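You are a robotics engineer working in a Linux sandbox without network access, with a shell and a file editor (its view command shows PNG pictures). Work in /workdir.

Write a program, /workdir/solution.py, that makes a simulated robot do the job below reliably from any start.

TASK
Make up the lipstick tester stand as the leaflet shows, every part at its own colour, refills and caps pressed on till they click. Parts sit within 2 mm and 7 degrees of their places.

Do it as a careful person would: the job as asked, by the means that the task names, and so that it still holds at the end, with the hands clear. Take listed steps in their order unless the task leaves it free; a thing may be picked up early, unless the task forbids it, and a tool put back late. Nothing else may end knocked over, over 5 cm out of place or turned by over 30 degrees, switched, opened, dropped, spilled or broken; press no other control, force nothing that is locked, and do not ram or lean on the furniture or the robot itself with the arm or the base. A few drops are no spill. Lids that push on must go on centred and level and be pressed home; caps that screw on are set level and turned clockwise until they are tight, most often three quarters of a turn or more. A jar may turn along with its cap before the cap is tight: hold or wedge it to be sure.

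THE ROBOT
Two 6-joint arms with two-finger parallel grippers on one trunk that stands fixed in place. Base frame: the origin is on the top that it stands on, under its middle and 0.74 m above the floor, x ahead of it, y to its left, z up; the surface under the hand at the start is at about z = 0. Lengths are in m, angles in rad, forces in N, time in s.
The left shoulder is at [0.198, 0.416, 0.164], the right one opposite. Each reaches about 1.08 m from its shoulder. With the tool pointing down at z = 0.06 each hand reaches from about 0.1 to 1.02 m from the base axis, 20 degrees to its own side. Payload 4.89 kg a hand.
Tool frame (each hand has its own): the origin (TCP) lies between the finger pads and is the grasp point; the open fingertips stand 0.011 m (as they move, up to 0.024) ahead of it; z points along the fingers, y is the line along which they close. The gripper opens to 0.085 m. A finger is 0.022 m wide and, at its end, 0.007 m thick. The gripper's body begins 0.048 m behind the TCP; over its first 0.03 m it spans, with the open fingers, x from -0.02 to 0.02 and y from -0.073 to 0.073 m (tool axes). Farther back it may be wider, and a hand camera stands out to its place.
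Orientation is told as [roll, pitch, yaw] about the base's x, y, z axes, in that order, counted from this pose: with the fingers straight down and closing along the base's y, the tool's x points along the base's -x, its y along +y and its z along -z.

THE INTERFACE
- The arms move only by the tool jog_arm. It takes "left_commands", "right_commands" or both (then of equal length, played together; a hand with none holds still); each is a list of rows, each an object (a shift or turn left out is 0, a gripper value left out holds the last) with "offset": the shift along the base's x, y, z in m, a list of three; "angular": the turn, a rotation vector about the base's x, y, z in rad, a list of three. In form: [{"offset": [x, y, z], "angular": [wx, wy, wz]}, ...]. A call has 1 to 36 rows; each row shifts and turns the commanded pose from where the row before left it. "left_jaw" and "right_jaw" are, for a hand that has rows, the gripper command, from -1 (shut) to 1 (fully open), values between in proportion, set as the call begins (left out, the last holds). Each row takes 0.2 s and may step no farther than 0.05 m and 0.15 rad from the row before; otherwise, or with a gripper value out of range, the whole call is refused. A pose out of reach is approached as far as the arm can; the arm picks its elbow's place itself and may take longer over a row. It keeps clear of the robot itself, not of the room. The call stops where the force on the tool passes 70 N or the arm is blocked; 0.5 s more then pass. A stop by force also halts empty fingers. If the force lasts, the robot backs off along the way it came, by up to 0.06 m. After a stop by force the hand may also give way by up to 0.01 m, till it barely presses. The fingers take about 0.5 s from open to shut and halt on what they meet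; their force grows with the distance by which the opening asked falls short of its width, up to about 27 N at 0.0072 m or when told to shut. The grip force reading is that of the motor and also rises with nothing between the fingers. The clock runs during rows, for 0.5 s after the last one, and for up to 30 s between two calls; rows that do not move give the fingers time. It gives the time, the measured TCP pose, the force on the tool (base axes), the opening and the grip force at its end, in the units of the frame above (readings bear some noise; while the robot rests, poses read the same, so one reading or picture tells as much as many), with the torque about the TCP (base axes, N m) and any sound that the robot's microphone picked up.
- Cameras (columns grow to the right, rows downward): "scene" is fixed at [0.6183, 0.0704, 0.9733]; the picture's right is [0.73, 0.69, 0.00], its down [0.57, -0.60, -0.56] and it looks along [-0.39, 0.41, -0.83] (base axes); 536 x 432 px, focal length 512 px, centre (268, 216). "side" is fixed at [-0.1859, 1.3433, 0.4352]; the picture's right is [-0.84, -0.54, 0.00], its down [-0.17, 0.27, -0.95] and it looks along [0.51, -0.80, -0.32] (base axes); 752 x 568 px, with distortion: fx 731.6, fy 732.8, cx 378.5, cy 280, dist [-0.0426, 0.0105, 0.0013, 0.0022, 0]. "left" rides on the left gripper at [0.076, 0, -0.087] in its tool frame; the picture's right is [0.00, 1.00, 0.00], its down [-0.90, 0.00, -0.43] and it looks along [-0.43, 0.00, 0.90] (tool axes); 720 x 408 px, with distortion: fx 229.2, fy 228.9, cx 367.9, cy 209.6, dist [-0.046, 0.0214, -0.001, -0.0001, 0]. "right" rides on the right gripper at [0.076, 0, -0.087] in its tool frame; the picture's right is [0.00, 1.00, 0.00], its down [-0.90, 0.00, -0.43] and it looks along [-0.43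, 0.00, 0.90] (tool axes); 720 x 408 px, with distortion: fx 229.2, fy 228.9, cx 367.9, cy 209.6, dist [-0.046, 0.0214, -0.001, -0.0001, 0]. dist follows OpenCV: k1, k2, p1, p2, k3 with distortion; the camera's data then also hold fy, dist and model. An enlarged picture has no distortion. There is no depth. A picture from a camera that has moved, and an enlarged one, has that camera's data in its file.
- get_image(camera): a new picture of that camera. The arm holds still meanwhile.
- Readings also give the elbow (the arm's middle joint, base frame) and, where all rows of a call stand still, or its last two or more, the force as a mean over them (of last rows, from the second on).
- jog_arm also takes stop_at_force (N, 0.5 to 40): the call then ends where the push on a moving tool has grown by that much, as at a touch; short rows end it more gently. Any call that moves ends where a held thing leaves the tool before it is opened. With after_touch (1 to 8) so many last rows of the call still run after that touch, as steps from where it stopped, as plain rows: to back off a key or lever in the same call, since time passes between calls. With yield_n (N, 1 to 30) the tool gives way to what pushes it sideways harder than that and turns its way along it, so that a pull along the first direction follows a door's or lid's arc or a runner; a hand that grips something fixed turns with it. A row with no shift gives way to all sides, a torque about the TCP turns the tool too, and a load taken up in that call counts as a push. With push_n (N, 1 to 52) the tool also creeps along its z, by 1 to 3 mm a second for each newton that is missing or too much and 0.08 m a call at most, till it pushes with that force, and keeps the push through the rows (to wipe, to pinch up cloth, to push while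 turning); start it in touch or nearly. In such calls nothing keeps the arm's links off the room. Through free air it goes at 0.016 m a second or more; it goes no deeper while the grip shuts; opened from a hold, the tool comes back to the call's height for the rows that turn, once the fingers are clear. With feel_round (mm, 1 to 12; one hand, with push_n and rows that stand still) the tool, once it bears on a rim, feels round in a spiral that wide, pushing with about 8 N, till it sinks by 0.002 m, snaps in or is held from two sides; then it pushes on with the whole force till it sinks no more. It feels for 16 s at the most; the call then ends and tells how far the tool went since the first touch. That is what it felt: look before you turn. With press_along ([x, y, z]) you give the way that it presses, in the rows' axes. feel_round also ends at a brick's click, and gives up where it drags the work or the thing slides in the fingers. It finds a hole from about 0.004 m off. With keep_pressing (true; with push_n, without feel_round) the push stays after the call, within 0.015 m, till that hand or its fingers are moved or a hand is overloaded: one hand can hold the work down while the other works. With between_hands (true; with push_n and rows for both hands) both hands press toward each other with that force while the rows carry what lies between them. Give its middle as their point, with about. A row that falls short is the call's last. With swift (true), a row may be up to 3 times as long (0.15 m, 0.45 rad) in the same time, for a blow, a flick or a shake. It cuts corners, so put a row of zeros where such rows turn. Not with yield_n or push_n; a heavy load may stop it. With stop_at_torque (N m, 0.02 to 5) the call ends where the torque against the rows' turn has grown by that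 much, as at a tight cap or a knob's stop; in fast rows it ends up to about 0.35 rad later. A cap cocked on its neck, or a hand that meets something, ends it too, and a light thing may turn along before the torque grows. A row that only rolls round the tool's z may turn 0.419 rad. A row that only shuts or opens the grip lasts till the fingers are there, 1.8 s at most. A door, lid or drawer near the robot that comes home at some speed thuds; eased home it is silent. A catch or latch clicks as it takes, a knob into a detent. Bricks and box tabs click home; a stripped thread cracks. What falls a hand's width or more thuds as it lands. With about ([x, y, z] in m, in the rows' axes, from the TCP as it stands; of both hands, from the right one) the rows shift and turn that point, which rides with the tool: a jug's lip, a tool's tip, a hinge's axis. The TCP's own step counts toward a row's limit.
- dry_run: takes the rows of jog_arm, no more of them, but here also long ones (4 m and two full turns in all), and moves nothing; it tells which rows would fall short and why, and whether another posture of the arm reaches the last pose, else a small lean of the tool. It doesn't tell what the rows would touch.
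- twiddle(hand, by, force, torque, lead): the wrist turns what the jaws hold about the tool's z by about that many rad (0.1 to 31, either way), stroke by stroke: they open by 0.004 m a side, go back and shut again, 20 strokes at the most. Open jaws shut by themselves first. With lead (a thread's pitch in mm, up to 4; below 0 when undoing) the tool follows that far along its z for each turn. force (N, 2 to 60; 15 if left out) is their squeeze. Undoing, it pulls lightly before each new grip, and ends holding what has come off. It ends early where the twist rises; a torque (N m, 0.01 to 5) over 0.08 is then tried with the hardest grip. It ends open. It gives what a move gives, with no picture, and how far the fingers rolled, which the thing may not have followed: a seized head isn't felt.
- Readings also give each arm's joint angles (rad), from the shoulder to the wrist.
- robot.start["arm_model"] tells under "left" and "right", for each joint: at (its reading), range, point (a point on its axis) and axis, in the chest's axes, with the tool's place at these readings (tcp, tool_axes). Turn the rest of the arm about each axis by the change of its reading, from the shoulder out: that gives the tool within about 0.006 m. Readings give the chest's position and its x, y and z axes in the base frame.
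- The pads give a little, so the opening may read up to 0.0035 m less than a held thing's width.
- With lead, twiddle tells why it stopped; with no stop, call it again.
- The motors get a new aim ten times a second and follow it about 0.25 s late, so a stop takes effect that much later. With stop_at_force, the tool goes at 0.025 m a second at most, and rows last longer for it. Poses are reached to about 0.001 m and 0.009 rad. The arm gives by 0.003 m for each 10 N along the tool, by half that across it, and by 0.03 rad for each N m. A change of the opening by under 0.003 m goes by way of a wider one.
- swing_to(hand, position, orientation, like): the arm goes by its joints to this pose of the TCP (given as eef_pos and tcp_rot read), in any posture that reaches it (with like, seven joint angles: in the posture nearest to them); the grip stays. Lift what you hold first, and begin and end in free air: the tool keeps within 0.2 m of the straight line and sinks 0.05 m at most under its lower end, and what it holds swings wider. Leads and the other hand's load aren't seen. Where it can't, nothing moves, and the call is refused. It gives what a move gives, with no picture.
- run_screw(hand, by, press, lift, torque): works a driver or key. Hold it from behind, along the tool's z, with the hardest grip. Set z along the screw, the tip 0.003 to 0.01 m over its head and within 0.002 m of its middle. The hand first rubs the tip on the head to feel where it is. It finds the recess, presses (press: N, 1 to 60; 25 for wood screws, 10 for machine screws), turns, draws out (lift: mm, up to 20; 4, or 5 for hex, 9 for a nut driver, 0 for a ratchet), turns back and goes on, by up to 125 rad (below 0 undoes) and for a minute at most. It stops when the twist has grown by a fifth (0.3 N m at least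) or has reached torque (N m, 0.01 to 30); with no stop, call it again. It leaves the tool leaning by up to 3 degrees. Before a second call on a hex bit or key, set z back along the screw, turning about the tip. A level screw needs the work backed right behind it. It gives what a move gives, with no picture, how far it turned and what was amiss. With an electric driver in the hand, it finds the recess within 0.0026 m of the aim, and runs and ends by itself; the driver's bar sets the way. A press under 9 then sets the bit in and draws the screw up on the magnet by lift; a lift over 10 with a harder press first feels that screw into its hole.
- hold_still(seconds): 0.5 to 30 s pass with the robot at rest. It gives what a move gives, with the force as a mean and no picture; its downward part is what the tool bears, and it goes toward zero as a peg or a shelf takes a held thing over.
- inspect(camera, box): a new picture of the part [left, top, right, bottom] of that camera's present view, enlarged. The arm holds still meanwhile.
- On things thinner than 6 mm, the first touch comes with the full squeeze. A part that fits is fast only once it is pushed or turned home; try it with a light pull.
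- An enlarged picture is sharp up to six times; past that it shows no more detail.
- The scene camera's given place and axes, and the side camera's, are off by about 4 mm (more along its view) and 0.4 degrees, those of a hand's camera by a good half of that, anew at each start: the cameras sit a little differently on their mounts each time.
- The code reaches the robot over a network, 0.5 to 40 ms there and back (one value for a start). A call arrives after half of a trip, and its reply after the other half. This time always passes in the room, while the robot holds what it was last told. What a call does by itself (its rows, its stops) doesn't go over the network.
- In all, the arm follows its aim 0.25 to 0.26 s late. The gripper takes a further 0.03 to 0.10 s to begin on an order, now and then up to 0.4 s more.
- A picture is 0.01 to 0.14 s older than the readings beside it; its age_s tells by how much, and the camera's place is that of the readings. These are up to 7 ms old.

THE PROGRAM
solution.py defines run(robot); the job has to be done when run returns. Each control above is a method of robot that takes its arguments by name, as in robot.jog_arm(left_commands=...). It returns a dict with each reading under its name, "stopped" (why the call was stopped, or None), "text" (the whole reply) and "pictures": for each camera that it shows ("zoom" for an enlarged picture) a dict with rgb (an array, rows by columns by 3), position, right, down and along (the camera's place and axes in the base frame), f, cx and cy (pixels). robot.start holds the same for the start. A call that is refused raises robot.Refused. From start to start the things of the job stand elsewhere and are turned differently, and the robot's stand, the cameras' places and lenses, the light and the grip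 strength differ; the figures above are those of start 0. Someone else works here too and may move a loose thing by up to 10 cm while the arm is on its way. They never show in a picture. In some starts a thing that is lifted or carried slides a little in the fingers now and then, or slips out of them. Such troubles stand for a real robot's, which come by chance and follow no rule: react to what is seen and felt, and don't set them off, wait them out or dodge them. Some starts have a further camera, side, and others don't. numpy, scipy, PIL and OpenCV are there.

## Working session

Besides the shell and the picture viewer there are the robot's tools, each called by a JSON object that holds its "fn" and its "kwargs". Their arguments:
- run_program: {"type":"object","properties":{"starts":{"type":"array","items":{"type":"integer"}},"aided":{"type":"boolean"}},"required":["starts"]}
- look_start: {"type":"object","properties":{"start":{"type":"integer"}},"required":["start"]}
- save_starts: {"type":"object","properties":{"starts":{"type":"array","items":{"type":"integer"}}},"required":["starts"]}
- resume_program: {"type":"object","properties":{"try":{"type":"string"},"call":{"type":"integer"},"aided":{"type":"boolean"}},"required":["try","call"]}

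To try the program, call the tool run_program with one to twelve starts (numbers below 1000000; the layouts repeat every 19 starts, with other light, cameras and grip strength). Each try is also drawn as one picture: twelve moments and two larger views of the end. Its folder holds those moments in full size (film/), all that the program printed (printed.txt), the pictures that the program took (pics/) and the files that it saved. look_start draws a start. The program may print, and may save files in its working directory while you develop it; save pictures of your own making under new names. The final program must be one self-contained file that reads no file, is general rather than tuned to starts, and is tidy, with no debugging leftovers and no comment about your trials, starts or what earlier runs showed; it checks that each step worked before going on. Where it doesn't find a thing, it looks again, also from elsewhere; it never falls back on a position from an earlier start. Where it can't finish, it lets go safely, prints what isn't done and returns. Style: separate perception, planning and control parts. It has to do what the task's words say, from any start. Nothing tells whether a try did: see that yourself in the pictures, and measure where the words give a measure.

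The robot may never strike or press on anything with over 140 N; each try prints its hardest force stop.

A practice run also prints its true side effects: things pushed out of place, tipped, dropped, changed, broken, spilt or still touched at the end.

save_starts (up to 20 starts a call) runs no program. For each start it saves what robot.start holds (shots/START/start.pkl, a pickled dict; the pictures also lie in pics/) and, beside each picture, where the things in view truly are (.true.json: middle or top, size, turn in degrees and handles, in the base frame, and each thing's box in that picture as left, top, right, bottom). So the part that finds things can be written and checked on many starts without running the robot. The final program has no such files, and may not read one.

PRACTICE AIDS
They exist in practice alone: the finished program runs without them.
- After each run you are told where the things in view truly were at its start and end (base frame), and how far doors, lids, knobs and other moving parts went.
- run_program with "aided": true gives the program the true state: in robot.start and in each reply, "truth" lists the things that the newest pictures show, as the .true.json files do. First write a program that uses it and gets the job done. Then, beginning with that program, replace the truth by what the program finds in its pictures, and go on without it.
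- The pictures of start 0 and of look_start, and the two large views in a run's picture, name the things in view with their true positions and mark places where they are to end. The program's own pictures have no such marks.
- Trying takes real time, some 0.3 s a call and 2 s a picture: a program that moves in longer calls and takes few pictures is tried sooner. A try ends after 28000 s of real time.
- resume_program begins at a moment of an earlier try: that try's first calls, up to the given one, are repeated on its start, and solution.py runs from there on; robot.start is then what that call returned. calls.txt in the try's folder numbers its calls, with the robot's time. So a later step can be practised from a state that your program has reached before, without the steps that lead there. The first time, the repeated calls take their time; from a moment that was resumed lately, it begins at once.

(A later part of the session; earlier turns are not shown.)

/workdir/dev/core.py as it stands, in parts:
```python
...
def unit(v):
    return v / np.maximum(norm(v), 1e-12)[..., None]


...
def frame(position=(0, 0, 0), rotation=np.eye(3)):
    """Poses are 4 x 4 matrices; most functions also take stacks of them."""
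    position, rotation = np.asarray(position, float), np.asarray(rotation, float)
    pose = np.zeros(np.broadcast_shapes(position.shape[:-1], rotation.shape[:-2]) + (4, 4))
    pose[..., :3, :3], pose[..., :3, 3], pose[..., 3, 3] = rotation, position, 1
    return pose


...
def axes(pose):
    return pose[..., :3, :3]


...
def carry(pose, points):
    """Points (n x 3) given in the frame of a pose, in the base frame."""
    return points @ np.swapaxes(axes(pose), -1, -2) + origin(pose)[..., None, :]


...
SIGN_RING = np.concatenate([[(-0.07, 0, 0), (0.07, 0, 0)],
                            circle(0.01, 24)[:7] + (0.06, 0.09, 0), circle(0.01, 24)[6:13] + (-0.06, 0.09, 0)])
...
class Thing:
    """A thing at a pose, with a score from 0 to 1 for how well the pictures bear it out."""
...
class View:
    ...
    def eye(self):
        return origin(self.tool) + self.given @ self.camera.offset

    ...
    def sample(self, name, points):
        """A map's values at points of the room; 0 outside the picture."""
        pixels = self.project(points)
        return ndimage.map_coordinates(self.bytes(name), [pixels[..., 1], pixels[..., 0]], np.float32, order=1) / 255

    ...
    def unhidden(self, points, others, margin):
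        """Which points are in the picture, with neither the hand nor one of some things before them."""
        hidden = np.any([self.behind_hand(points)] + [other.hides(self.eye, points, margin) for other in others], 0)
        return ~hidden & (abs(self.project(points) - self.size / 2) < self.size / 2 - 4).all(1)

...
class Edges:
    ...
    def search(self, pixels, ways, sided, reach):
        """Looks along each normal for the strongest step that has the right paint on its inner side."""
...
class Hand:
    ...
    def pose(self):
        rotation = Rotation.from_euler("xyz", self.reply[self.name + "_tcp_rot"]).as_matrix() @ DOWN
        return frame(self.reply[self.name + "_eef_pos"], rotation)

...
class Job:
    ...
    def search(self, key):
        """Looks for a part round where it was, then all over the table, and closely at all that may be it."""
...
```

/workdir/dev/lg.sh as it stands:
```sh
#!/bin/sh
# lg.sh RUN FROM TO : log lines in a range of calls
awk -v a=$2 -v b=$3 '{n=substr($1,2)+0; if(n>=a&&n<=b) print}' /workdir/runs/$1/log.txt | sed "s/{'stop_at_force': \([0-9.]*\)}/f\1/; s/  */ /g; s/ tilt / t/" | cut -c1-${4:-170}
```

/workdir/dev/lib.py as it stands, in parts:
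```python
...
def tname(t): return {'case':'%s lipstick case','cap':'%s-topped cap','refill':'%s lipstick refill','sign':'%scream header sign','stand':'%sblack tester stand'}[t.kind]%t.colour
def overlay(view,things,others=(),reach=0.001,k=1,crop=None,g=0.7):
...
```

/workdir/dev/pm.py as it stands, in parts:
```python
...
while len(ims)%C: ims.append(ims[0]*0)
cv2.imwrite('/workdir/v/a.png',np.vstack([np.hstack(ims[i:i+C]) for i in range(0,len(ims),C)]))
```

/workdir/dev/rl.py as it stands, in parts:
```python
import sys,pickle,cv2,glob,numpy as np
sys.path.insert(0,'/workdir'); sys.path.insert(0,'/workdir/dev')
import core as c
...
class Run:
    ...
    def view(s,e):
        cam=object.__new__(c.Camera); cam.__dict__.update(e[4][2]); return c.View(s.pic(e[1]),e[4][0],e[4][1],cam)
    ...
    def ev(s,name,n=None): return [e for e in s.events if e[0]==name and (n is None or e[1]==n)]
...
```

```bash
cd /workdir && for f in runs/02[4-9]_*/log.txt runs/031_*/log.txt; do grep -E 'see_(held|gripped) sign' $f | sed "s|^|$(echo $f | cut -d/ -f2) |; s/  */ /g"; done > /tmp/sg.txt; wc -l /tmp/sg.txt; python3 - <<'E'
import re,numpy as np
rows=[]
for l in open('/tmp/sg.txt'):
    m=re.search(r's(\d\.\d+) d\((.*?)\) a\((.*?)\) err \((.*?)\) t(\d+)/(\d+)',l)
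    if not m: print('??',l.strip()); continue
    d,a,e=(np.array(m.group(k).split(),float) for k in (2,3,4))
    if abs(d).max()>2 or abs(a).max()>1.5 or abs(e).max()>2.5 or abs(int(m.group(5))-int(m.group(6)))>2: print(l.strip())
    rows.append(float(m.group(1)))
print(np.percentile(rows,[0,5,25,50,75,100]))
E
```

```text
157 /tmp/sg.txt
?? 024_start110 #445 819s see_gripped sign s0.95 d(-0.0 -0.6 0.3) a(0.0 0.0 0.0) err (-0.3 0.7 0.3) tilt 0/0
?? 024_start110 #448 826s see_held sign s0.94 d(0.5 -0.7 0.6) a(-0.2 -0.1 0.0) err (-0.3 0.1 0.6) tilt 0/0
?? 024_start110 #451 832s see_held sign s0.96 d(0.0 -0.0 -0.0) a(0.0 0.0 -0.0) err (-0.0 0.3 0.8) tilt 0/0
?? 024_start110 #471 867s see_gripped sign s0.95 d(-0.5 1.2 -0.2) a(0.0 0.0 0.0) err (-1.0 1.2 1.0) tilt 0/1
?? 024_start111 #293 479s see_gripped sign s0.92 d(-0.0 0.8 0.3) a(0.0 0.0 0.0) err (-0.6 -1.0 0.3) tilt 0/0
?? 024_start111 #296 486s see_held sign s0.96 d(-0.4 0.0 -0.1) a(0.0 0.1 0.0) err (-0.3 -0.3 0.3) tilt 0/0
?? 024_start111 #299 491s see_held sign s0.96 d(0.0 0.0 0.3) a(-0.0 -0.1 -0.0) err (0.2 -0.7 1.1) tilt 0/0
?? 024_start111 #319 525s see_gripped sign s0.96 d(0.4 0.2 0.1) a(0.0 0.0 0.0) err (0.0 0.2 0.4) tilt 0/0
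?? 024_start114 #414 750s see_gripped sign s0.92 d(-0.1 1.2 -0.4) a(0.0 0.0 0.0) err (0.0 1.8 -0.4) tilt 0/0
?? 024_start114 #417 757s see_held sign s0.96 d(-0.3 -1.6 1.7) a(-1.6 0.4 -0.0) err (0.5 0.2 1.6) tilt 2/1
?? 024_start114 #420 763s see_held sign s0.96 d(-0.0 0.1 -0.0) a(0.1 -0.0 0.0) err (0.4 0.3 1.3) tilt 0/1
?? 024_start114 #440 799s see_gripped sign s0.95 d(-0.8 -2.7 -0.2) a(0.0 0.0 0.0) err (-0.8 -1.9 -0.1) tilt 0/0
?? 024_start114 #458 824s see_gripped sign s0.95 d(-0.1 -0.5 0.4) a(0.0 0.0 0.0) err (0.5 0.3 0.3) tilt 0/0
?? 024_start116 #313 514s see_gripped sign s0.94 d(0.1 -1.0 0.4) a(0.0 0.0 0.0) err (-0.3 -0.1 0.4) tilt 0/0
?? 024_start116 #316 523s see_held sign s0.96 d(-0.2 0.2 0.2) a(-0.0 0.0 -0.0) err (0.3 -0.0 0.2) tilt 0/0
?? 024_start116 #319 528s see_held sign s0.88 d(-0.2 -0.1 -0.1) a(-0.1 0.1 -0.0) err (-0.5 0.3 0.7) tilt 0/0
?? 024_start116 #339 561s see_gripped sign s0.95 d(0.2 0.1 0.2) a(0.0 0.0 0.0) err (-0.5 -1.3 0.5) tilt 0/0
?? 024_start117 #307 509s see_gripped sign s0.93 d(0.6 -1.1 0.0) a(0.0 0.0 0.0) err (1.3 -2.3 0.0) tilt 0/0
?? 024_start117 #310 518s see_held sign s0.85 d(-0.0 -0.0 -0.2) a(-0.0 -0.0 -0.0) err (-0.2 2.8 -0.1) tilt 0/0
?? 024_start117 #313 523s see_held sign s0.94 d(0.0 0.1 -0.0) a(0.1 0.0 0.0) err (-0.3 2.1 -0.5) tilt 0/0
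?? 024_start117 #333 551s see_gripped sign s0.96 d(-0.2 -0.2 0.0) a(0.0 0.0 0.0) err (-0.1 -0.5 0.3) tilt 0/0
?? 025_start118 #299 501s see_gripped sign s0.95 d(-0.1 -0.1 -0.1) a(0.0 0.0 0.0) err (0.2 0.6 -0.1) tilt 0/0
?? 025_start118 #302 509s see_held sign s0.94 d(0.8 0.5 0.7) a(0.1 -0.3 -0.0) err (-0.4 -0.4 1.0) tilt 0/0
?? 025_start118 #305 514s see_held sign s0.96 d(-0.0 0.0 0.1) a(-0.0 0.0 -0.0) err (0.2 0.2 0.5) tilt 0/0
?? 025_start119 #297 502s see_gripped sign s0.95 d(-0.1 1.0 0.3) a(0.0 0.0 0.0) err (0.6 0.1 0.3) tilt 0/0
?? 025_start119 #300 509s see_held sign s0.96 d(-0.1 -0.0 0.0) a(-0.0 0.0 0.0) err (-0.5 0.2 -0.0) tilt 0/0
?? 025_start119 #303 514s see_held sign s0.95 d(0.2 0.1 -0.0) a(0.0 -0.0 -0.0) err (-0.1 0.5 0.3) tilt 0/0
?? 025_start121 #312 534s see_gripped sign s0.91 d(-0.4 -0.4 -0.1) a(0.0 0.0 0.0) err (-1.4 -1.6 -0.1) tilt 0/0
?? 025_start121 #315 542s see_held sign s0.96 d(-0.6 0.1 -5.6) a(-0.0 0.2 -0.0) err (1.0 0.1 0.7) tilt 0/1
?? 025_start121 #318 548s see_held sign s0.94 d(-0.3 -0.0 0.2) a(-0.0 0.1 -0.0) err (0.3 0.3 1.7) tilt 0/1
?? 025_start122 #338 614s see_gripped sign s0.93 d(-0.1 -0.3 0.1) a(0.0 0.0 0.0) err (0.5 -2.1 0.1) tilt 0/0
?? 025_start122 #341 620s see_held sign s0.90 d(-0.6 0.5 -4.5) a(0.1 0.2 -0.0) err (1.0 -0.7 -3.9) tilt 0/0
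?? 025_start122 #344 626s see_held sign s0.90 d(0.2 -0.2 -4.6) a(-0.1 -0.1 -0.0) err (1.2 -0.5 -8.9) tilt 1/1
?? 025_start123 #300 488s see_gripped sign s0.94 d(0.2 0.5 0.0) a(0.0 0.0 0.0) err (-0.1 2.4 0.0) tilt 0/0
?? 025_start123 #303 496s see_held sign s0.95 d(1.5 0.2 1.3) a(0.0 -1.0 0.0) err (-0.4 0.4 0.8) tilt 1/0
?? 025_start123 #306 502s see_held sign s0.95 d(-0.1 -0.1 -0.0) a(-0.0 0.1 0.0) err (-0.1 0.3 0.9) tilt 0/1
?? 025_start124 #306 526s see_gripped sign s0.93 d(-0.3 1.0 -0.2) a(0.0 0.0 0.0) err (-0.9 2.4 -0.2) tilt 0/0
?? 025_start124 #309 533s see_held sign s0.89 d(0.6 -0.5 -13.3) a(-0.2 -0.1 -0.0) err (-0.4 1.7 -13.3) tilt 0/0
?? 025_start124 #311 535s see_held sign s0.83 d(-0.1 -0.2 -0.1) a(-0.0 -0.0 -0.0) err (-0.7 0.8 -14.0) tilt 0/0
?? 025_start124 #314 541s see_held sign s0.96 d(1.0 -1.5 14.6) a(0.1 0.1 -0.0) err (0.1 -0.1 0.7) tilt 0/0
?? 025_start124 #316 544s see_held sign s0.96 d(0.0 0.0 0.0) a(0.0 0.0 0.0) err (0.5 -0.4 1.3) tilt 0/0
?? 025_start124 #319 548s see_held sign s0.95 d(-0.1 0.0 -0.1) a(0.0 0.0 0.0) err (0.6 -0.2 1.3) tilt 0/0
?? 025_start125 #336 580s see_gripped sign s0.92 d(-0.2 0.4 -0.3) a(0.0 0.0 0.0) err (-0.6 2.4 -0.3) tilt 0/0
?? 025_start125 #339 587s see_held sign s0.95 d(0.5 -1.5 1.7) a(-1.4 -0.5 0.0) err (-0.2 0.5 1.3) tilt 2/0
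?? 025_start125 #342 593s see_held sign s0.95 d(-0.0 0.1 0.0) a(0.1 0.0 0.0) err (-0.1 0.6 1.5) tilt 0/1
?? 025_start126 #337 572s see_gripped sign s0.90 d(0.5 -0.8 0.3) a(0.0 0.0 0.0) err (-0.2 0.1 0.3) tilt 0/0
?? 025_start126 #340 578s see_held sign s0.96 d(-0.2 -0.3 0.2) a(-0.1 0.0 0.0) err (0.4 0.2 0.2) tilt 0/0
?? 025_start126 #343 583s see_held sign s0.96 d(0.0 0.0 0.1) a(0.0 -0.0 -0.0) err (0.3 0.3 0.5) tilt 0/0
?? 025_start127 #366 640s see_gripped sign s0.90 d(0.5 -2.1 0.5) a(0.0 0.0 0.0) err (0.9 -0.7 0.6) tilt 0/0
?? 025_start127 #369 646s see_held sign s0.94 d(0.0 0.5 -0.0) a(0.2 0.0 -0.0) err (0.6 -0.8 0.3) tilt 0/0
?? 025_start127 #372 651s see_held sign s0.95 d(0.0 0.2 -0.1) a(0.1 -0.0 -0.0) err (1.0 -0.6 0.2) tilt 0/0
?? 026_start128 #311 516s see_gripped sign s0.91 d(0.3 1.2 -0.4) a(0.0 0.0 0.0) err (0.7 2.5 -0.4) tilt 0/0
?? 026_start128 #314 522s see_held sign s0.81 d(-0.1 -0.6 0.0) a(-0.2 0.0 -0.0) err (-0.1 1.4 0.0) tilt 0/0
?? 026_start128 #317 528s see_held sign s0.85 d(0.0 0.2 0.0) a(0.1 -0.0 0.0) err (0.0 1.6 0.1) tilt 0/0
?? 026_start129 #322 549s see_gripped sign s0.96 d(0.0 -0.8 0.2) a(0.0 0.0 0.0) err (0.1 0.6 0.2) tilt 0/0
?? 026_start129 #325 556s see_held sign s0.91 d(0.5 -0.7 0.6) a(-0.2 -0.2 -0.0) err (0.2 0.5 0.3) tilt 0/0
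?? 026_start129 #328 562s see_held sign s0.96 d(0.1 -0.1 0.0) a(-0.0 -0.0 0.0) err (0.5 -0.3 1.1) tilt 0/0
?? 026_start130 #317 508s see_gripped sign s0.92 d(-0.6 -0.6 -0.2) a(0.0 0.0 0.0) err (-1.0 -1.8 -0.2) tilt 0/0
?? 026_start130 #320 515s see_held sign s0.95 d(-0.3 0.1 -12.8) a(0.0 0.1 0.0) err (1.5 -1.0 -12.5) tilt 0/0
?? 026_start130 #322 518s see_held sign s0.88 d(-0.0 0.1 0.2) a(-0.0 -0.0 0.0) err (1.7 -0.4 -12.9) tilt 0/0
?? 026_start130 #325 522s see_held sign s0.90 d(-0.1 -0.0 1.2) a(-0.0 -0.0 0.0) err (1.9 -1.1 -11.3) tilt 0/0
?? 026_start131 #325 544s see_gripped sign s0.88 d(-0.1 -1.4 0.2) a(0.0 0.0 0.0) err (0.5 0.4 0.2) tilt 0/0
?? 026_start131 #328 550s see_held sign s0.94 d(-0.0 -0.6 0.3) a(-0.1 -0.0 0.0) err (0.5 -0.4 0.9) tilt 0/0
?? 026_start131 #331 555s see_held sign s0.96 d(0.1 -0.1 0.2) a(0.0 0.0 0.0) err (-0.5 0.1 0.2) tilt 1/1
?? 026_start133 #316 536s see_gripped sign s0.95 d(0.4 -1.1 0.2) a(0.0 0.0 0.0) err (0.3 -0.4 0.2) tilt 0/0
?? 026_start133 #319 542s see_held sign s0.96 d(-0.1 -0.3 0.1) a(-0.1 0.0 0.0) err (0.8 -0.1 0.1) tilt 0/0
?? 026_start133 #322 547s see_held sign s0.96 d(-0.0 -0.0 0.1) a(0.0 -0.0 -0.0) err (0.2 -0.5 0.8) tilt 0/0
?? 026_start134 #335 563s see_gripped sign s0.95 d(-0.2 -0.7 0.4) a(0.0 0.0 0.0) err (0.2 0.1 0.4) tilt 0/0
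?? 026_start135 #306 526s see_gripped sign s0.95 d(0.1 -0.7 0.4) a(0.0 0.0 0.0) err (0.0 0.3 0.4) tilt 0/0
?? 026_start135 #309 535s see_held sign s0.94 d(0.2 0.3 0.2) a(0.0 -0.0 -0.0) err (-0.5 0.3 0.4) tilt 0/0
?? 026_start135 #312 540s see_held sign s0.96 d(0.0 -0.1 -0.0) a(-0.0 0.0 0.0) err (-0.3 0.2 0.3) tilt 0/0
?? 026_start136 #305 501s see_gripped sign s0.95 d(0.2 -0.8 -0.1) a(0.0 0.0 0.0) err (0.9 -0.9 -0.1) tilt 0/0
?? 026_start136 #308 510s see_held sign s0.96 d(0.2 -1.2 1.3) a(-1.1 -0.3 -0.0) err (-0.1 0.8 1.5) tilt 1/0
?? 026_start136 #311 516s see_held sign s0.96 d(0.0 -0.0 -0.0) a(0.0 0.0 0.0) err (0.5 0.2 1.3) tilt 0/1
?? 026_start139 #321 538s see_gripped sign s0.92 d(0.4 -1.0 0.5) a(0.0 0.0 0.0) err (0.2 0.2 0.5) tilt 0/0
?? 026_start139 #324 545s see_held sign s0.95 d(0.0 -0.2 0.2) a(-0.0 0.0 0.0) err (0.2 -0.0 0.6) tilt 0/0
?? 026_start139 #327 550s see_held sign s0.87 d(-0.1 -0.1 0.0) a(-0.0 0.0 0.0) err (-0.1 -0.4 1.0) tilt 0/0
?? 027_start132 #106 560s see_gripped sign s0.93 d(0.1 -1.1 0.5) a(0.0 0.0 0.0) err (0.0 -0.2 0.5) tilt 0/0
?? 027_start132 #200 817s see_held sign s0.95 d(-0.3 0.1 0.3) a(-0.0 0.1 -0.0) err (0.0 0.7 0.5) tilt 0/0
?? 027_start132 #205 824s see_held sign s0.96 d(-0.1 0.0 0.1) a(-0.0 0.0 -0.0) err (-0.6 1.1 0.1) tilt 0/0
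?? 027_start132 #208 829s see_held sign s0.95 d(0.0 -0.0 -0.1) a(0.0 -0.0 -0.0) err (-0.1 -0.0 0.8) tilt 0/0
?? 027_start132 #230 863s see_held sign s0.96 d(-0.5 -0.2 -0.3) a(-0.0 0.2 -0.0) err (-0.1 0.3 1.1) tilt 0/0
?? 027_start132 #233 868s see_held sign s0.96 d(0.2 -0.0 -0.0) a(0.0 -0.1 -0.0) err (-0.2 -0.2 0.7) tilt 1/0
?? 027_start132 #239 874s see_held sign s0.96 d(-0.2 -0.0 -0.2) a(-0.0 0.1 -0.0) err (-0.0 -0.8 0.1) tilt 0/0
?? 027_start132 #242 879s see_held sign s0.92 d(0.3 0.0 0.1) a(0.0 -0.1 0.0) err (-0.4 -0.1 0.4) tilt 0/0
?? 028_start132 #212 809s see_gripped sign s0.96 d(0.1 -0.4 0.2) a(0.0 0.0 0.0) err (0.6 0.7 0.2) tilt 0/0
?? 028_start132 #215 816s see_held sign s0.93 d(0.9 0.2 0.5) a(0.0 -0.3 -0.0) err (0.2 0.2 1.0) tilt 0/0
?? 028_start132 #218 822s see_held sign s0.96 d(-0.2 -0.0 0.0) a(-0.0 0.1 -0.0) err (0.1 0.3 0.8) tilt 0/0
?? 028_start132 #253 892s see_gripped sign s0.66 d(0.9 -0.1 0.0) a(0.0 0.0 0.0) err (1.4 -0.4 6.2) tilt 0/0
?? 029_start140 #310 516s see_gripped sign s0.89 d(-0.2 0.0 0.2) a(0.0 0.0 0.0) err (-0.9 -1.7 0.2) tilt 0/0
?? 029_start140 #313 524s see_held sign s0.96 d(-0.5 0.2 -4.5) a(-0.0 0.1 0.0) err (1.0 -0.2 1.4) tilt 1/0
?? 029_start140 #316 529s see_held sign s0.96 d(0.1 -0.1 0.1) a(0.0 -0.1 -0.0) err (0.2 0.3 2.2) tilt 0/1
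?? 029_start141 #322 537s see_gripped sign s0.96 d(-0.3 -0.5 0.1) a(0.0 0.0 0.0) err (-0.3 -2.3 0.1) tilt 0/0
?? 029_start141 #325 544s see_held sign s0.88 d(-0.2 0.3 -12.7) a(0.0 0.1 -0.0) err (1.4 -0.9 -12.2) tilt 0/0
?? 029_start141 #327 546s see_held sign s0.92 d(0.4 -0.3 -5.2) a(-0.1 -0.1 0.0) err (1.0 -0.7 -18.2) tilt 0/0
?? 029_start141 #330 552s see_held sign s0.92 d(0.1 -0.1 -1.0) a(-0.0 -0.1 -0.0) err (1.0 -1.1 -18.9) tilt 0/0
?? 029_start141 #335 563s see_held sign s0.91 d(0.3 0.1 -1.5) a(-0.0 -0.1 -0.0) err (1.8 -0.8 -20.0) tilt 0/0
?? 029_start141 #338 569s see_held sign s0.89 d(-0.8 0.2 -11.4) a(0.1 0.2 -0.0) err (1.1 -0.5 -31.4) tilt 0/0
?? 029_start141 #340 574s see_held sign s0.91 d(-3.7 2.0 3.5) a(1.4 2.7 -0.0) err (-2.8 1.2 -28.5) tilt 3/0
?? 029_start141 #343 580s see_held sign s0.87 d(-0.5 0.3 -5.4) a(0.1 0.2 -0.0) err (-2.5 1.3 -33.5) tilt 0/3
?? 029_start141 #364 618s see_held sign s0.91 d(-0.0 0.3 0.5) a(0.1 0.1 -0.0) err (0.7 0.3 0.0) tilt 0/0
?? 029_start141 #367 623s see_held sign s0.95 d(-0.2 0.1 0.3) a(0.1 0.1 0.0) err (0.6 -0.3 0.3) tilt 0/0
?? 029_start142 #302 514s see_gripped sign s0.95 d(0.1 0.9 -0.1) a(0.0 0.0 0.0) err (-0.2 3.0 -0.1) tilt 0/0
?? 029_start142 #305 521s see_held sign s0.92 d(6.0 0.1 0.5) a(0.2 -6.8 -0.0) err (3.8 -0.1 0.6) tilt 7/0
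?? 029_start142 #307 524s see_held sign s0.96 d(-3.9 -0.0 2.0) a(-0.1 4.9 0.0) err (-1.1 0.1 1.9) tilt 5/7
?? 029_start142 #309 526s see_held sign s0.96 d(-0.2 -0.1 0.1) a(-0.0 0.1 0.0) err (-1.4 0.3 1.4) tilt 0/2
?? 029_start142 #312 531s see_held sign s0.95 d(-0.3 -0.1 -0.0) a(-0.0 0.1 0.0) err (-0.8 -0.4 2.4) tilt 0/2
?? 029_start142 #332 565s see_gripped sign s0.95 d(0.7 0.1 -0.2) a(0.0 0.0 0.0) err (-0.0 0.7 1.0) tilt 0/0
?? 029_start143 #319 550s see_gripped sign s0.93 d(0.1 -1.4 0.5) a(0.0 0.0 0.0) err (0.6 0.1 0.5) tilt 0/0
?? 029_start143 #322 557s see_held sign s0.96 d(0.1 -0.2 0.1) a(-0.0 -0.0 0.0) err (0.5 -0.3 1.1) tilt 0/0
?? 029_start143 #325 561s see_held sign s0.95 d(-0.2 0.2 -0.1) a(0.1 0.1 0.0) err (0.1 -0.5 0.3) tilt 0/0
?? 029_start144 #316 541s see_gripped sign s0.92 d(-0.2 1.3 -0.3) a(0.0 0.0 0.0) err (-0.1 3.0 -0.3) tilt 0/0
?? 029_start144 #319 548s see_held sign s0.95 d(0.6 -1.7 2.0) a(-1.6 -0.6 0.0) err (-0.6 0.4 1.6) tilt 2/0
?? 029_start144 #322 553s see_held sign s0.95 d(-0.0 0.1 0.0) a(0.1 0.0 0.0) err (-0.7 0.8 1.1) tilt 0/2
?? 029_start144 #327 560s see_held sign s0.95 d(-0.0 0.0 0.0) a(0.0 0.0 0.0) err (0.1 0.1 1.3) tilt 0/1
?? 029_start144 #330 565s see_held sign s0.95 d(-0.1 0.1 -0.0) a(0.1 0.0 -0.0) err (-0.8 0.2 1.2) tilt 0/2
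?? 029_start145 #326 531s see_gripped sign s0.96 d(0.3 -0.7 0.1) a(0.0 0.0 0.0) err (0.2 0.2 0.1) tilt 0/0
?? 029_start145 #329 537s see_held sign s0.93 d(-0.3 -0.6 0.3) a(-0.2 0.1 0.0) err (0.1 0.6 -0.0) tilt 0/0
?? 029_start145 #332 542s see_held sign s0.96 d(0.0 0.2 0.1) a(0.1 -0.0 -0.0) err (-0.4 0.1 0.3) tilt 0/0
?? 029_start146 #309 511s see_gripped sign s0.94 d(0.7 -0.7 0.5) a(0.0 0.0 0.0) err (0.5 0.2 0.5) tilt 0/0
?? 029_start146 #312 518s see_held sign s0.95 d(0.1 -0.3 0.2) a(-0.1 0.0 -0.0) err (0.6 -0.1 0.1) tilt 0/0
?? 029_start146 #315 522s see_held sign s0.96 d(-0.1 0.2 0.1) a(0.1 -0.0 -0.0) err (0.5 -0.1 0.0) tilt 0/0
?? 029_start146 #334 558s see_gripped sign s0.96 d(-0.8 0.3 -0.3) a(0.0 0.0 0.0) err (-0.5 0.0 0.7) tilt 0/0
?? 029_start147 #297 474s see_gripped sign s0.91 d(-0.1 -0.9 0.5) a(0.0 0.0 0.0) err (0.0 0.1 0.5) tilt 0/0
?? 029_start147 #300 480s see_held sign s0.95 d(-0.0 -0.2 0.2) a(-0.0 0.0 -0.0) err (0.3 -0.7 0.8) tilt 0/0
?? 029_start147 #303 484s see_held sign s0.96 d(-0.1 0.1 0.0) a(0.1 -0.0 0.0) err (-0.5 -0.4 0.5) tilt 0/0
?? 029_start147 #308 491s see_held sign s0.96 d(0.1 -0.0 0.0) a(0.0 -0.0 0.0) err (0.2 -0.7 1.1) tilt 0/0
?? 029_start147 #311 496s see_held sign s0.96 d(-0.1 0.1 -0.0) a(0.1 -0.0 0.0) err (-0.3 -1.0 0.4) tilt 0/0
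?? 029_start147 #330 530s see_gripped sign s0.90 d(-0.5 -1.1 0.6) a(0.0 0.0 0.0) err (-0.0 -1.7 -0.6) tilt 0/0
?? 029_start148 #297 488s see_gripped sign s0.95 d(-0.0 -1.1 0.4) a(0.0 0.0 0.0) err (0.4 -0.2 0.4) tilt 0/0
?? 029_start148 #300 495s see_held sign s0.95 d(0.1 -0.1 0.3) a(-0.0 -0.0 -0.0) err (-0.1 -0.2 0.9) tilt 0/0
?? 029_start148 #303 500s see_held sign s0.96 d(-0.1 0.0 0.1) a(0.1 0.0 -0.0) err (0.6 0.1 0.9) tilt 0/0
?? 029_start149 #303 489s see_gripped sign s0.81 d(-0.3 -0.1 0.1) a(0.0 0.0 0.0) err (-0.4 -1.1 0.1) tilt 0/0
?? 029_start149 #306 496s see_held sign s0.88 d(-0.4 0.1 -13.8) a(0.0 0.1 0.0) err (0.9 -0.9 -10.4) tilt 0/0
?? 029_start149 #308 498s see_held sign s0.87 d(-6.3 1.4 -2.5) a(1.4 5.9 -0.0) err (-6.0 0.8 -13.0) tilt 6/1
?? 029_start149 #310 501s see_held sign s0.93 d(8.4 -1.8 -11.2) a(-1.7 -7.5 -0.0) err (4.9 -0.8 -24.3) tilt 8/7
?? 029_start149 #312 503s see_held sign s0.89 d(-5.6 1.8 -8.2) a(1.0 4.4 -0.0) err (-4.6 0.9 -33.9) tilt 4/1
?? 029_start149 #314 506s see_held sign s0.75 d(-0.1 -0.0 -0.1) a(0.0 0.0 0.0) err (-3.1 0.6 -33.4) tilt 0/3
?? 029_start149 #317 510s see_held sign s0.91 d(6.9 -2.2 -1.9) a(-1.2 -4.9 0.0) err (4.5 -1.5 -34.7) tilt 5/3
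?? 029_start149 #319 515s see_held sign s0.88 d(0.3 0.0 -5.9) a(-0.0 -0.1 -0.0) err (2.0 -0.4 -41.3) tilt 0/2
?? 029_start149 #322 521s see_held sign s0.88 d(0.4 -0.2 0.1) a(-0.0 -0.1 0.0) err (1.2 -1.1 -42.0) tilt 0/2
?? 029_start149 #327 532s see_held sign s0.87 d(-0.1 0.1 -0.1) a(-0.0 -0.0 0.0) err (1.9 -1.1 -41.5) tilt 0/2
?? 029_start149 #330 536s see_held sign s0.86 d(0.1 -0.1 -0.0) a(-0.0 -0.1 -0.0) err (1.5 -0.2 -42.1) tilt 0/2
?? 029_start149 #349 573s see_gripped sign s0.94 d(-0.0 -0.1 0.4) a(0.0 0.0 0.0) err (-0.8 -0.3 0.8) tilt 0/0
?? 031_start150 #411 747s see_gripped sign s0.93 d(0.2 -0.1 0.3) a(0.0 0.0 0.0) err (0.1 0.5 0.3) tilt 0/0
?? 031_start150 #414 754s see_held sign s0.96 d(0.0 -0.6 -6.0) a(-0.2 -0.0 -0.0) err (0.1 0.1 0.9) tilt 0/0
?? 031_start150 #416 757s see_held sign s0.96 d(-0.0 0.0 0.0) a(0.0 0.0 0.0) err (0.2 -0.6 0.7) tilt 0/1
?? 031_start150 #419 762s see_held sign s0.96 d(-0.0 0.1 -0.0) a(0.1 0.0 0.0) err (0.5 -0.1 1.1) tilt 0/1
?? 031_start152 #341 600s see_gripped sign s0.94 d(0.2 -1.2 0.5) a(0.0 0.0 0.0) err (0.7 -0.3 0.5) tilt 0/0
?? 031_start152 #344 607s see_held sign s0.95 d(0.1 -0.2 0.2) a(-0.0 0.0 0.0) err (0.0 0.1 0.5) tilt 0/0
?? 031_start152 #347 612s see_held sign s0.95 d(0.1 0.1 0.1) a(0.1 -0.0 -0.0) err (0.4 -1.0 1.1) tilt 0/0
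?? 031_start159 #307 527s see_gripped sign s0.89 d(-0.2 -0.7 -0.2) a(0.0 0.0 0.0) err (-0.4 -1.5 -0.2) tilt 0/0
?? 031_start159 #310 535s see_held sign s0.88 d(-0.6 0.0 -11.1) a(-0.0 0.2 0.0) err (1.5 0.3 -11.4) tilt 0/0
?? 031_start159 #312 537s see_held sign s0.86 d(0.2 0.1 -0.2) a(0.0 -0.1 -0.0) err (0.5 0.4 -11.8) tilt 0/0
?? 031_start159 #315 542s see_held sign s0.83 d(0.2 0.1 -0.0) a(0.0 -0.1 0.0) err (1.3 -0.0 -12.1) tilt 0/0
?? 031_start159 #320 553s see_held sign s0.88 d(0.1 -0.0 -0.3) a(0.0 -0.0 0.0) err (0.9 0.2 -11.7) tilt 0/0
?? 031_start159 #323 558s see_held sign s0.91 d(0.1 -0.1 -0.1) a(0.0 -0.1 -0.0) err (0.6 0.4 -12.4) tilt 0/0Traceback (most recent call last):
  File "<stdin>", line 9, in <module>
    return _quantile_unchecked(
        a, q, axis, out, overwrite_input, method, keepdims, weights)
    return _ureduce(a,
                    func=_quantile_ureduce_func,
    ...<5 lines>...
                    overwrite_input=overwrite_input,
                    method=method)
    r = func(a, **kwargs)
    result = _quantile(arr,
                       quantiles=q,
    ...<2 lines>...
                       out=out,
                       weights=wgt)
    slices_having_nans = np.isnan(arr[-1, ...])
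                                  ~~~^^^^^^^^^
IndexError: index -1 is out of bounds for axis 0 with size 0
```

```bash
cd /workdir && cat > dev/s6.py <<'E'
import sys; sys.path.insert(0,'/workdir/dev')
from rl import *
ims=[]
for name,n in [a.split(':') for a in sys.argv[1:]]:
    R=Run(name); e=R.ev('see_held',int(n))[0]; v=R.view(e); p=e[2][0]
    im=overlay(v,[p]); 
    im=cv2.resize(im,(600,int(600*im.shape[0]/im.shape[1])),interpolation=cv2.INTER_AREA); cv2.putText(im,name[-3:]+' '+n,(6,22),0,.7,(0,255,255),2); ims.append(im)
    ih=np.linalg.inv(v.tool)@p.pose; print(name,n,'eye in sign',(1e3*c.carry(np.linalg.inv(p.pose),v.eye[None])[0]).round(),'tcp',(1e3*np.linalg.inv(ih)[:3,3]).round(),'f',v.lens[0,0].round())
while len(ims)%2: ims.append(ims[0]*0)
cv2.imwrite('/workdir/v/a.png',np.vstack([np.hstack(ims[i:i+2]) for i in range(0,len(ims),2)]))
E
OMP_NUM_THREADS=1 python3 dev/s6.py 029_start141:325 029_start149:306 025_start124:309 029_start142:305 029_start140:313 029_start143:322
```

```text
029_start141 325 eye in sign [-91.  -0. 169.] tcp [ -3.   0. 100.] f 308.0
029_start149 306 eye in sign [-93.   0. 173.] tcp [-1.  0. 98.] f 307.0
025_start124 309 eye in sign [-92.   1. 171.] tcp [-4. -0. 99.] f 308.0
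029_start142 305 eye in sign [-95.   1. 177.] tcp [-5.  0. 99.] f 308.0
029_start140 313 eye in sign [-93.  -1. 172.] tcp [-2.  0. 99.] f 308.0
029_start143 322 eye in sign [-92.  -1. 175.] tcp [-1.  0. 99.] f 306.0
```

View /workdir/v/a.png

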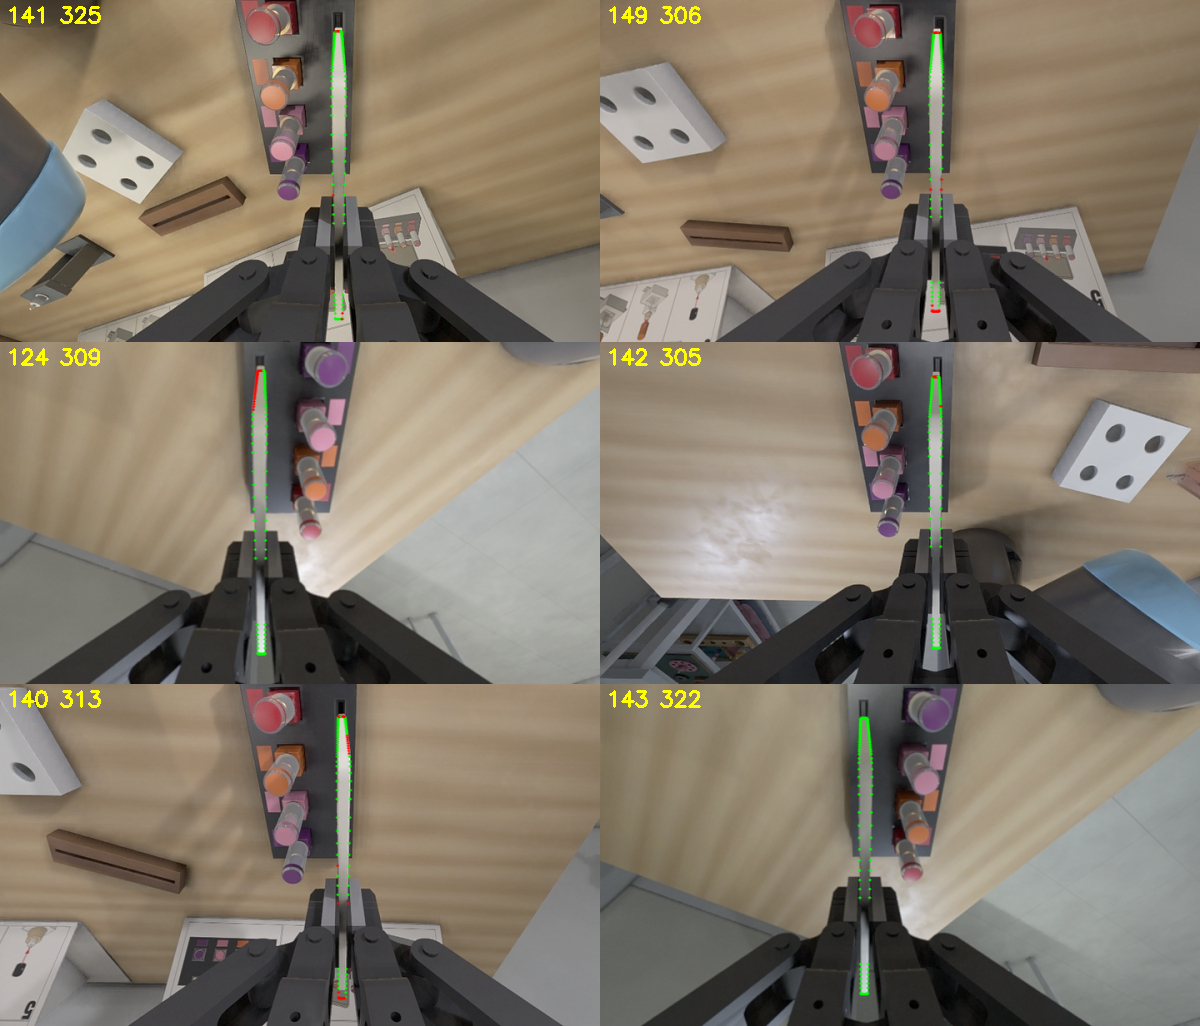

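```bash
cd /workdir && cat > dev/s7.py <<'E'
import sys; sys.path.insert(0,'/workdir/dev')
from rl import *
from dataclasses import replace
from scipy import ndimage
def by_end(sign,view,R):
    eye, ring = c.carry(np.linalg.inv(sign.pose), view.eye[None])[0], c.SIGN_RING[:, [0, 2, 1]]
    outward, slides = np.sign(eye[0]) * c.X, np.arange(-R-0.002, R+0.002, 0.0002)
    end = ring[np.argmax(c.unit(ring - eye) @ outward)]
    lines = c.carry(sign.pose, end + slides[:, None] * outward + np.array([-0.0007, 0, 0.0007])[:, None, None] * c.Y)
    light = np.log(view.sample("light", lines).mean(0) + 0.02)
    fall = -ndimage.gaussian_filter1d(light, 3, order=1) * (abs(slides) < R)
    if c.unit(eye - end)[2] < 0.8 or fall.max() < 0.03 or not view.unhidden(lines[1], (), 0).all():
        return sign,-1
    return replace(sign, pose=sign.pose @ c.frame(slides[fall.argmax()] * outward)),fall.max()
for d in sorted(glob.glob('/workdir/runs/02[4-9]*/rec.pkl')+glob.glob('/workdir/runs/031*/rec.pkl')):
    name=d.split('/')[-2]; R=Run(name); ih=None; out=[]
    for e in R.events:
        if e[0] not in('see_gripped','see_held') or e[2][0].kind!='sign': continue
        if e[0]=='see_gripped': ih=np.linalg.inv(e[4][0])@e[3].pose; continue
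        if ih is None: continue
        v=R.view(e); s=c.Thing('sign','',v.tool@ih); T=e[5][tname(s)]
        f=lambda t:(1e3*c.axes(s.pose).T@(t.middle-T['centre']))
        a,b=by_end(s,v,0.006),by_end(s,v,0.012)
        out.append('h%3.0f [%4.1f %4.1f %4.1f] %4.1f %4.1f f%.2f'%(1e3*s.pose[2,3],*f(s),f(a[0])[0],f(b[0])[0],b[1]))
    print(name[-3:],' | '.join(out[:2]))
E
OMP_NUM_THREADS=1 python3 dev/s7.py
```

```text
110 h115 [ 1.1  0.2  0.0] -0.1 -0.1 f0.10 | h 32 [ 1.1 -0.2  0.2]  0.1  1.1 f-1.00
111 h115 [ 0.2 -0.3  0.3] -0.8 -0.8 f0.33 | h 33 [ 0.7 -0.6  0.8]  0.1  0.7 f-1.00
112 
113 
114 h114 [ 2.0 -0.3 -0.2] -0.8  2.0 f-1.00 | h 32 [ 2.0 -0.3 -0.4] -0.6  2.0 f-1.00
115 
116 h114 [-0.2  0.6  0.0] -0.2 -0.2 f0.07 | h 33 [-0.1 -0.3  0.5] -1.3 -0.1 f-1.00
117 h115 [ 2.8 -0.4  0.1]  0.8  0.8 f0.27 | h 33 [ 2.0 -0.2 -0.3]  0.2  2.0 f-1.00
118 h114 [ 1.5  0.3  0.4]  0.3  0.3 f0.09 | h 34 [ 0.6  0.1 -0.3] -0.4  0.6 f-1.00
119 h116 [-0.2 -0.4 -0.1] -0.2 -0.2 f0.16 | h 33 [-0.5 -0.2  0.3] -0.5 -0.5 f-1.00
120 
121 h114 [ 1.6 -0.1  6.3] -0.2  1.6 f-1.00 | h 40 [ 1.2  0.1  7.1] -0.8  1.2 f-1.00
122 h117 [ 2.0 -0.3  0.6] -0.0  2.0 f-1.00 | h 38 [ 1.8  0.0  0.2]  1.8  1.8 f-1.00
123 h115 [ 1.9 -0.2 -0.5] -0.3  1.9 f-1.00 | h 33 [ 1.5 -0.2 -0.5]  1.5  1.5 f-1.00
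124 h115 [ 2.4 -0.4  0.0] -0.4  2.4 f-1.00 | h127 [ 1.9  0.2 -0.6] -0.7  1.9 f-1.00
125 h119 [ 2.1 -0.0 -0.4] -0.7 -0.7 f0.22 | h 30 [ 2.2 -0.2 -0.2] -0.2  2.2 f-1.00
126 h114 [ 0.7 -0.5  0.0]  0.1  0.1 f0.16 | h 34 [ 0.7 -0.3  0.2]  0.3  0.7 f-1.00
127 h114 [-1.3 -0.5  0.4] -0.7 -0.7 f0.21 | h 34 [-1.3 -1.0  0.3] -0.5 -1.3 f-1.00
128 h114 [ 1.9  0.3 -0.0] -0.9 -0.9 f0.13 | h 34 [ 1.9  0.2  0.0] -0.7  1.9 f-1.00
129 h115 [ 1.1 -0.4 -0.3] -0.3 -0.3 f0.12 | h 34 [ 0.5 -0.2  0.5] -0.7  0.5 f-1.00
130 h116 [ 2.0 -0.7  0.3] -0.4 -0.4 f0.29 | h128 [ 2.1 -0.1 -0.3] -0.3 -0.3 f0.28
131 h114 [ 0.1 -0.5  0.6] -0.9 -0.9 f0.23 | h 33 [ 0.8  0.5 -0.2]  0.0  0.8 f-1.00
132 
133 h114 [ 0.4 -0.8  0.0] -0.2 -0.2 f0.24 | h 34 [-0.1 -0.3  0.6] -0.7 -0.1 f-1.00
134 
135 h113 [ 0.4 -0.5  0.3] -0.2 -0.2 f0.14 | h 34 [ 0.4 -0.4  0.2]  0.0  0.4 f-1.00
136 h115 [ 2.0 -0.1  0.2]  0.0  0.0 f0.15 | h 34 [ 1.4 -0.6  0.0] -0.6  1.4 f-1.00
139 h114 [ 0.1 -0.2  0.4] -0.1 -0.1 f0.09 | h 34 [-0.1  0.0  0.7] -3.1 -0.1 f-1.00
132 h122 [-36.6 -0.8 19.7] -36.6 -36.6 f-1.00 | h123 [-36.4 -1.2 19.0] -36.4 -36.4 f-1.00
132 h116 [ 0.7 -0.1  0.5] -0.7 -0.7 f0.17 | h 33 [ 1.0 -0.2  0.3] -0.2  1.0 f-1.00
140 h115 [ 1.4 -0.4  5.9] -0.2 -0.2 f0.34 | h 39 [ 0.9  0.2  6.6] -0.7  0.9 f-1.00
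141 h115 [ 2.0 -0.3  0.5] -0.0  2.0 f-1.00 | h127 [ 1.2 -0.3 -0.3] -0.8 -0.8 f0.23
142 h115 [ 2.2  0.2  0.1] -0.8 -0.8 f0.13 | h116 [ 3.1 -0.1 -0.2]  0.1  0.1 f0.17
143 h115 [-0.4 -0.3  0.9] -0.8 -0.8 f0.11 | h 33 [-0.3  0.1  0.2] -0.3 -0.3 f-1.00
144 h116 [ 2.4  0.5 -0.4] -0.6 -0.6 f0.14 | h 31 [ 3.0  0.4 -0.9] -0.0  3.0 f-1.00
145 h114 [ 1.2 -0.0 -0.3]  0.0  0.0 f0.27 | h 33 [ 0.9  0.3 -0.1] -0.3 -0.3 f0.25
146 h116 [ 0.2 -0.5 -0.1] -0.4 -0.4 f0.23 | h 34 [ 0.4 -0.5 -0.2] -0.2  0.4 f-1.00
147 h115 [-0.4 -0.4  0.6] -0.8 -0.4 f-1.00 | h 33 [-0.2  0.3  0.3] -0.4 -0.2 f-1.00
148 h115 [ 0.0  0.2  0.6] -0.4 -0.4 f0.10 | h 34 [ 0.0 -0.6  0.5] -0.4  0.0 f-1.00
149 h116 [ 1.5 -0.6  3.4] -0.9 -0.9 f0.24 | h128 [ 1.0 -0.5  3.3] -1.2 -1.2 f0.21
150 h115 [ 0.7 -0.1  7.0] -0.9  0.7 f-1.00 | h121 [ 0.2 -0.2  6.7] -1.4 -1.4 f0.11
152 h115 [ 0.3  0.1  0.3] -0.1 -0.1 f0.17 | h 33 [-0.6 -0.5  0.8] -1.0 -0.6 f-1.00
159 h115 [ 2.0  0.2 -0.3] -0.2  2.0 f-1.00 | h126 [ 1.3  0.3 -0.5] -1.1 -1.1 f0.30
```

```bash
cd /workdir && cat dev/ed.py; sh dev/lg.sh 029_start146 315 345 150; echo; sh dev/lg.sh 029_start147 303 340 150
```

```text
import re
def sub(f,a,b):
    f='/workdir/src/'+f; s=open(f).read(); assert s.count(a)==1,(f,s.count(a),a); open(f,'w').write(s.replace(a,b))
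def block(f,start,end,new):
    """Replaces from the text `start` up to (not including) the text `end` (None: end of file)."""
    f='/workdir/src/'+f; s=open(f).read(); assert s.count(start)==1,(f,s.count(start),start); i=s.index(start); j=len(s) if end is None else s.index(end,i+1)
    open(f,'w').write(s[:i]+new+s[j:])
#315 522s see_held sign s0.96 d(-0.1 0.2 0.1) a(0.1 -0.0 -0.0) err (0.5 -0.1 0.0) t0/0
#315 522s see_stand same
#316 524s press_home 
#317 528s jog f5 (278.0 663.0 111.9) F (-0.2 -0.1 0.0) w4.1 STOP 19 touch 
#317 528s release 
#321 531s see_stand same
#321 531s see_seated 1 None
#321 531s stand_views 
#327 545s see_stand stand s0.94 d(0.0 0.0 0.0) a(0.0 0.0 -0.0) err (0.2 -0.6 0.0) t0/0
#327 545s see_stand same
#327 545s see_stand stand s0.96 d(-0.5 0.3 0.0) a(0.0 0.0 -0.0) err (-0.3 -0.3 0.0) t0/0
#327 545s see_seated 3 sign s0.81 d(1.7 0.2 1.0) a(0.0 2.1 -0.0) err (-0.4 -0.1 1.0) t2/2
#327 545s bring_home [('sign', '')]
#331 555s jog f4 (277.5 670.9 121.0) F (0.1 0.6 -0.3) w22.2 
#332 556s jog f4 (278.1 669.2 112.6) F (-1.0 -0.4 0.4) w22.2 
#334 558s see_gripped sign s0.96 d(-0.8 0.3 -0.3) a(0.0 0.0 0.0) err (-0.5 0.0 0.7) t0/0
#334 558s press_home 
#335 559s jog f5 (278.2 669.3 112.7) F (-0.1 0.3 -0.2) w4.2 STOP 4 touch 
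#335 559s release 
#339 562s see_stand same
#339 562s see_seated 1 None
#339 562s stand_views 
#345 572s see_stand stand s0.96 d(-0.9 -0.5 0.0) a(0.0 0.0 -0.2) err (-1.0 -0.7 0.0) t0/0
#345 572s see_stand same
#345 572s see_stand stand s0.94 d(0.5 -0.6 0.0) a(0.0 0.0 -0.2) err (0.4 -0.8 0.0) t0/0
#345 572s see_seated 3 sign s0.65 d(0.1 1.1 -0.8) a(-0.0 -0.5 0.0) err (-0.3 0.1 -0.8) t0/0
#345 572s review 
#345 572s stand_views 

#303 484s see_held sign s0.96 d(-0.1 0.1 0.0) a(0.1 -0.0 0.0) err (-0.5 -0.4 0.5) t0/0
#303 484s see_stand same
#304 486s press_home 
#305 488s jog f5 (326.4 626.7 123.5) F (0.9 0.2 -0.9) w3.9 STOP 8 touch 
#306 489s line_up 
#308 491s see_held sign s0.96 d(0.1 -0.0 0.0) a(0.0 -0.0 0.0) err (0.2 -0.7 1.1) t0/0
#308 491s see_stand stand s0.90 d(0.1 0.1 0.0) a(0.0 0.0 -0.0) err (0.3 0.3 0.0) t0/0
#310 496s jog f4 (326.1 626.8 133.6) F (0.5 0.7 0.0) w3.9 
#311 496s see_held sign s0.96 d(-0.1 0.1 -0.0) a(0.1 -0.0 0.0) err (-0.3 -1.0 0.4) t0/0
#311 496s see_stand same
#312 497s press_home 
#313 501s jog f5 (327.0 627.2 111.9) F (0.4 -0.6 0.1) w3.9 STOP 19 touch 
#313 501s release 
#317 505s see_stand same
#317 505s see_seated 1 None
#317 505s stand_views 
#323 518s see_stand stand s0.94 d(0.3 -0.0 0.0) a(0.0 0.0 -0.0) err (0.6 0.3 0.0) t0/0
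#323 518s see_stand same
#323 518s see_stand stand s0.95 d(-0.0 0.2 0.0) a(0.0 0.0 0.1) err (0.3 0.6 0.0) t0/0
#323 518s see_seated 3 sign s0.87 d(-1.2 0.9 -1.2) a(-0.3 -1.9 -0.0) err (-0.2 0.4 -1.2) t2/2
#323 518s bring_home [('sign', '')]
#327 528s jog f4 (327.0 633.7 118.5) F (-0.4 -0.6 -0.5) w21.8 
#328 529s jog f4 (328.2 633.4 110.8) F (-0.7 0.2 -0.1) w21.8 
#330 530s see_gripped sign s0.90 d(-0.5 -1.1 0.6) a(0.0 0.0 0.0) err (-0.0 -1.7 -0.6) t0/0
#330 530s press_home 
#331 532s jog f5 (328.1 633.4 110.9) F (0.1 -0.3 0.1) w4.0 STOP 4 touch 
#331 532s release 
#335 535s see_stand same
#335 535s see_seated 1 None
#335 535s stand_views 
```

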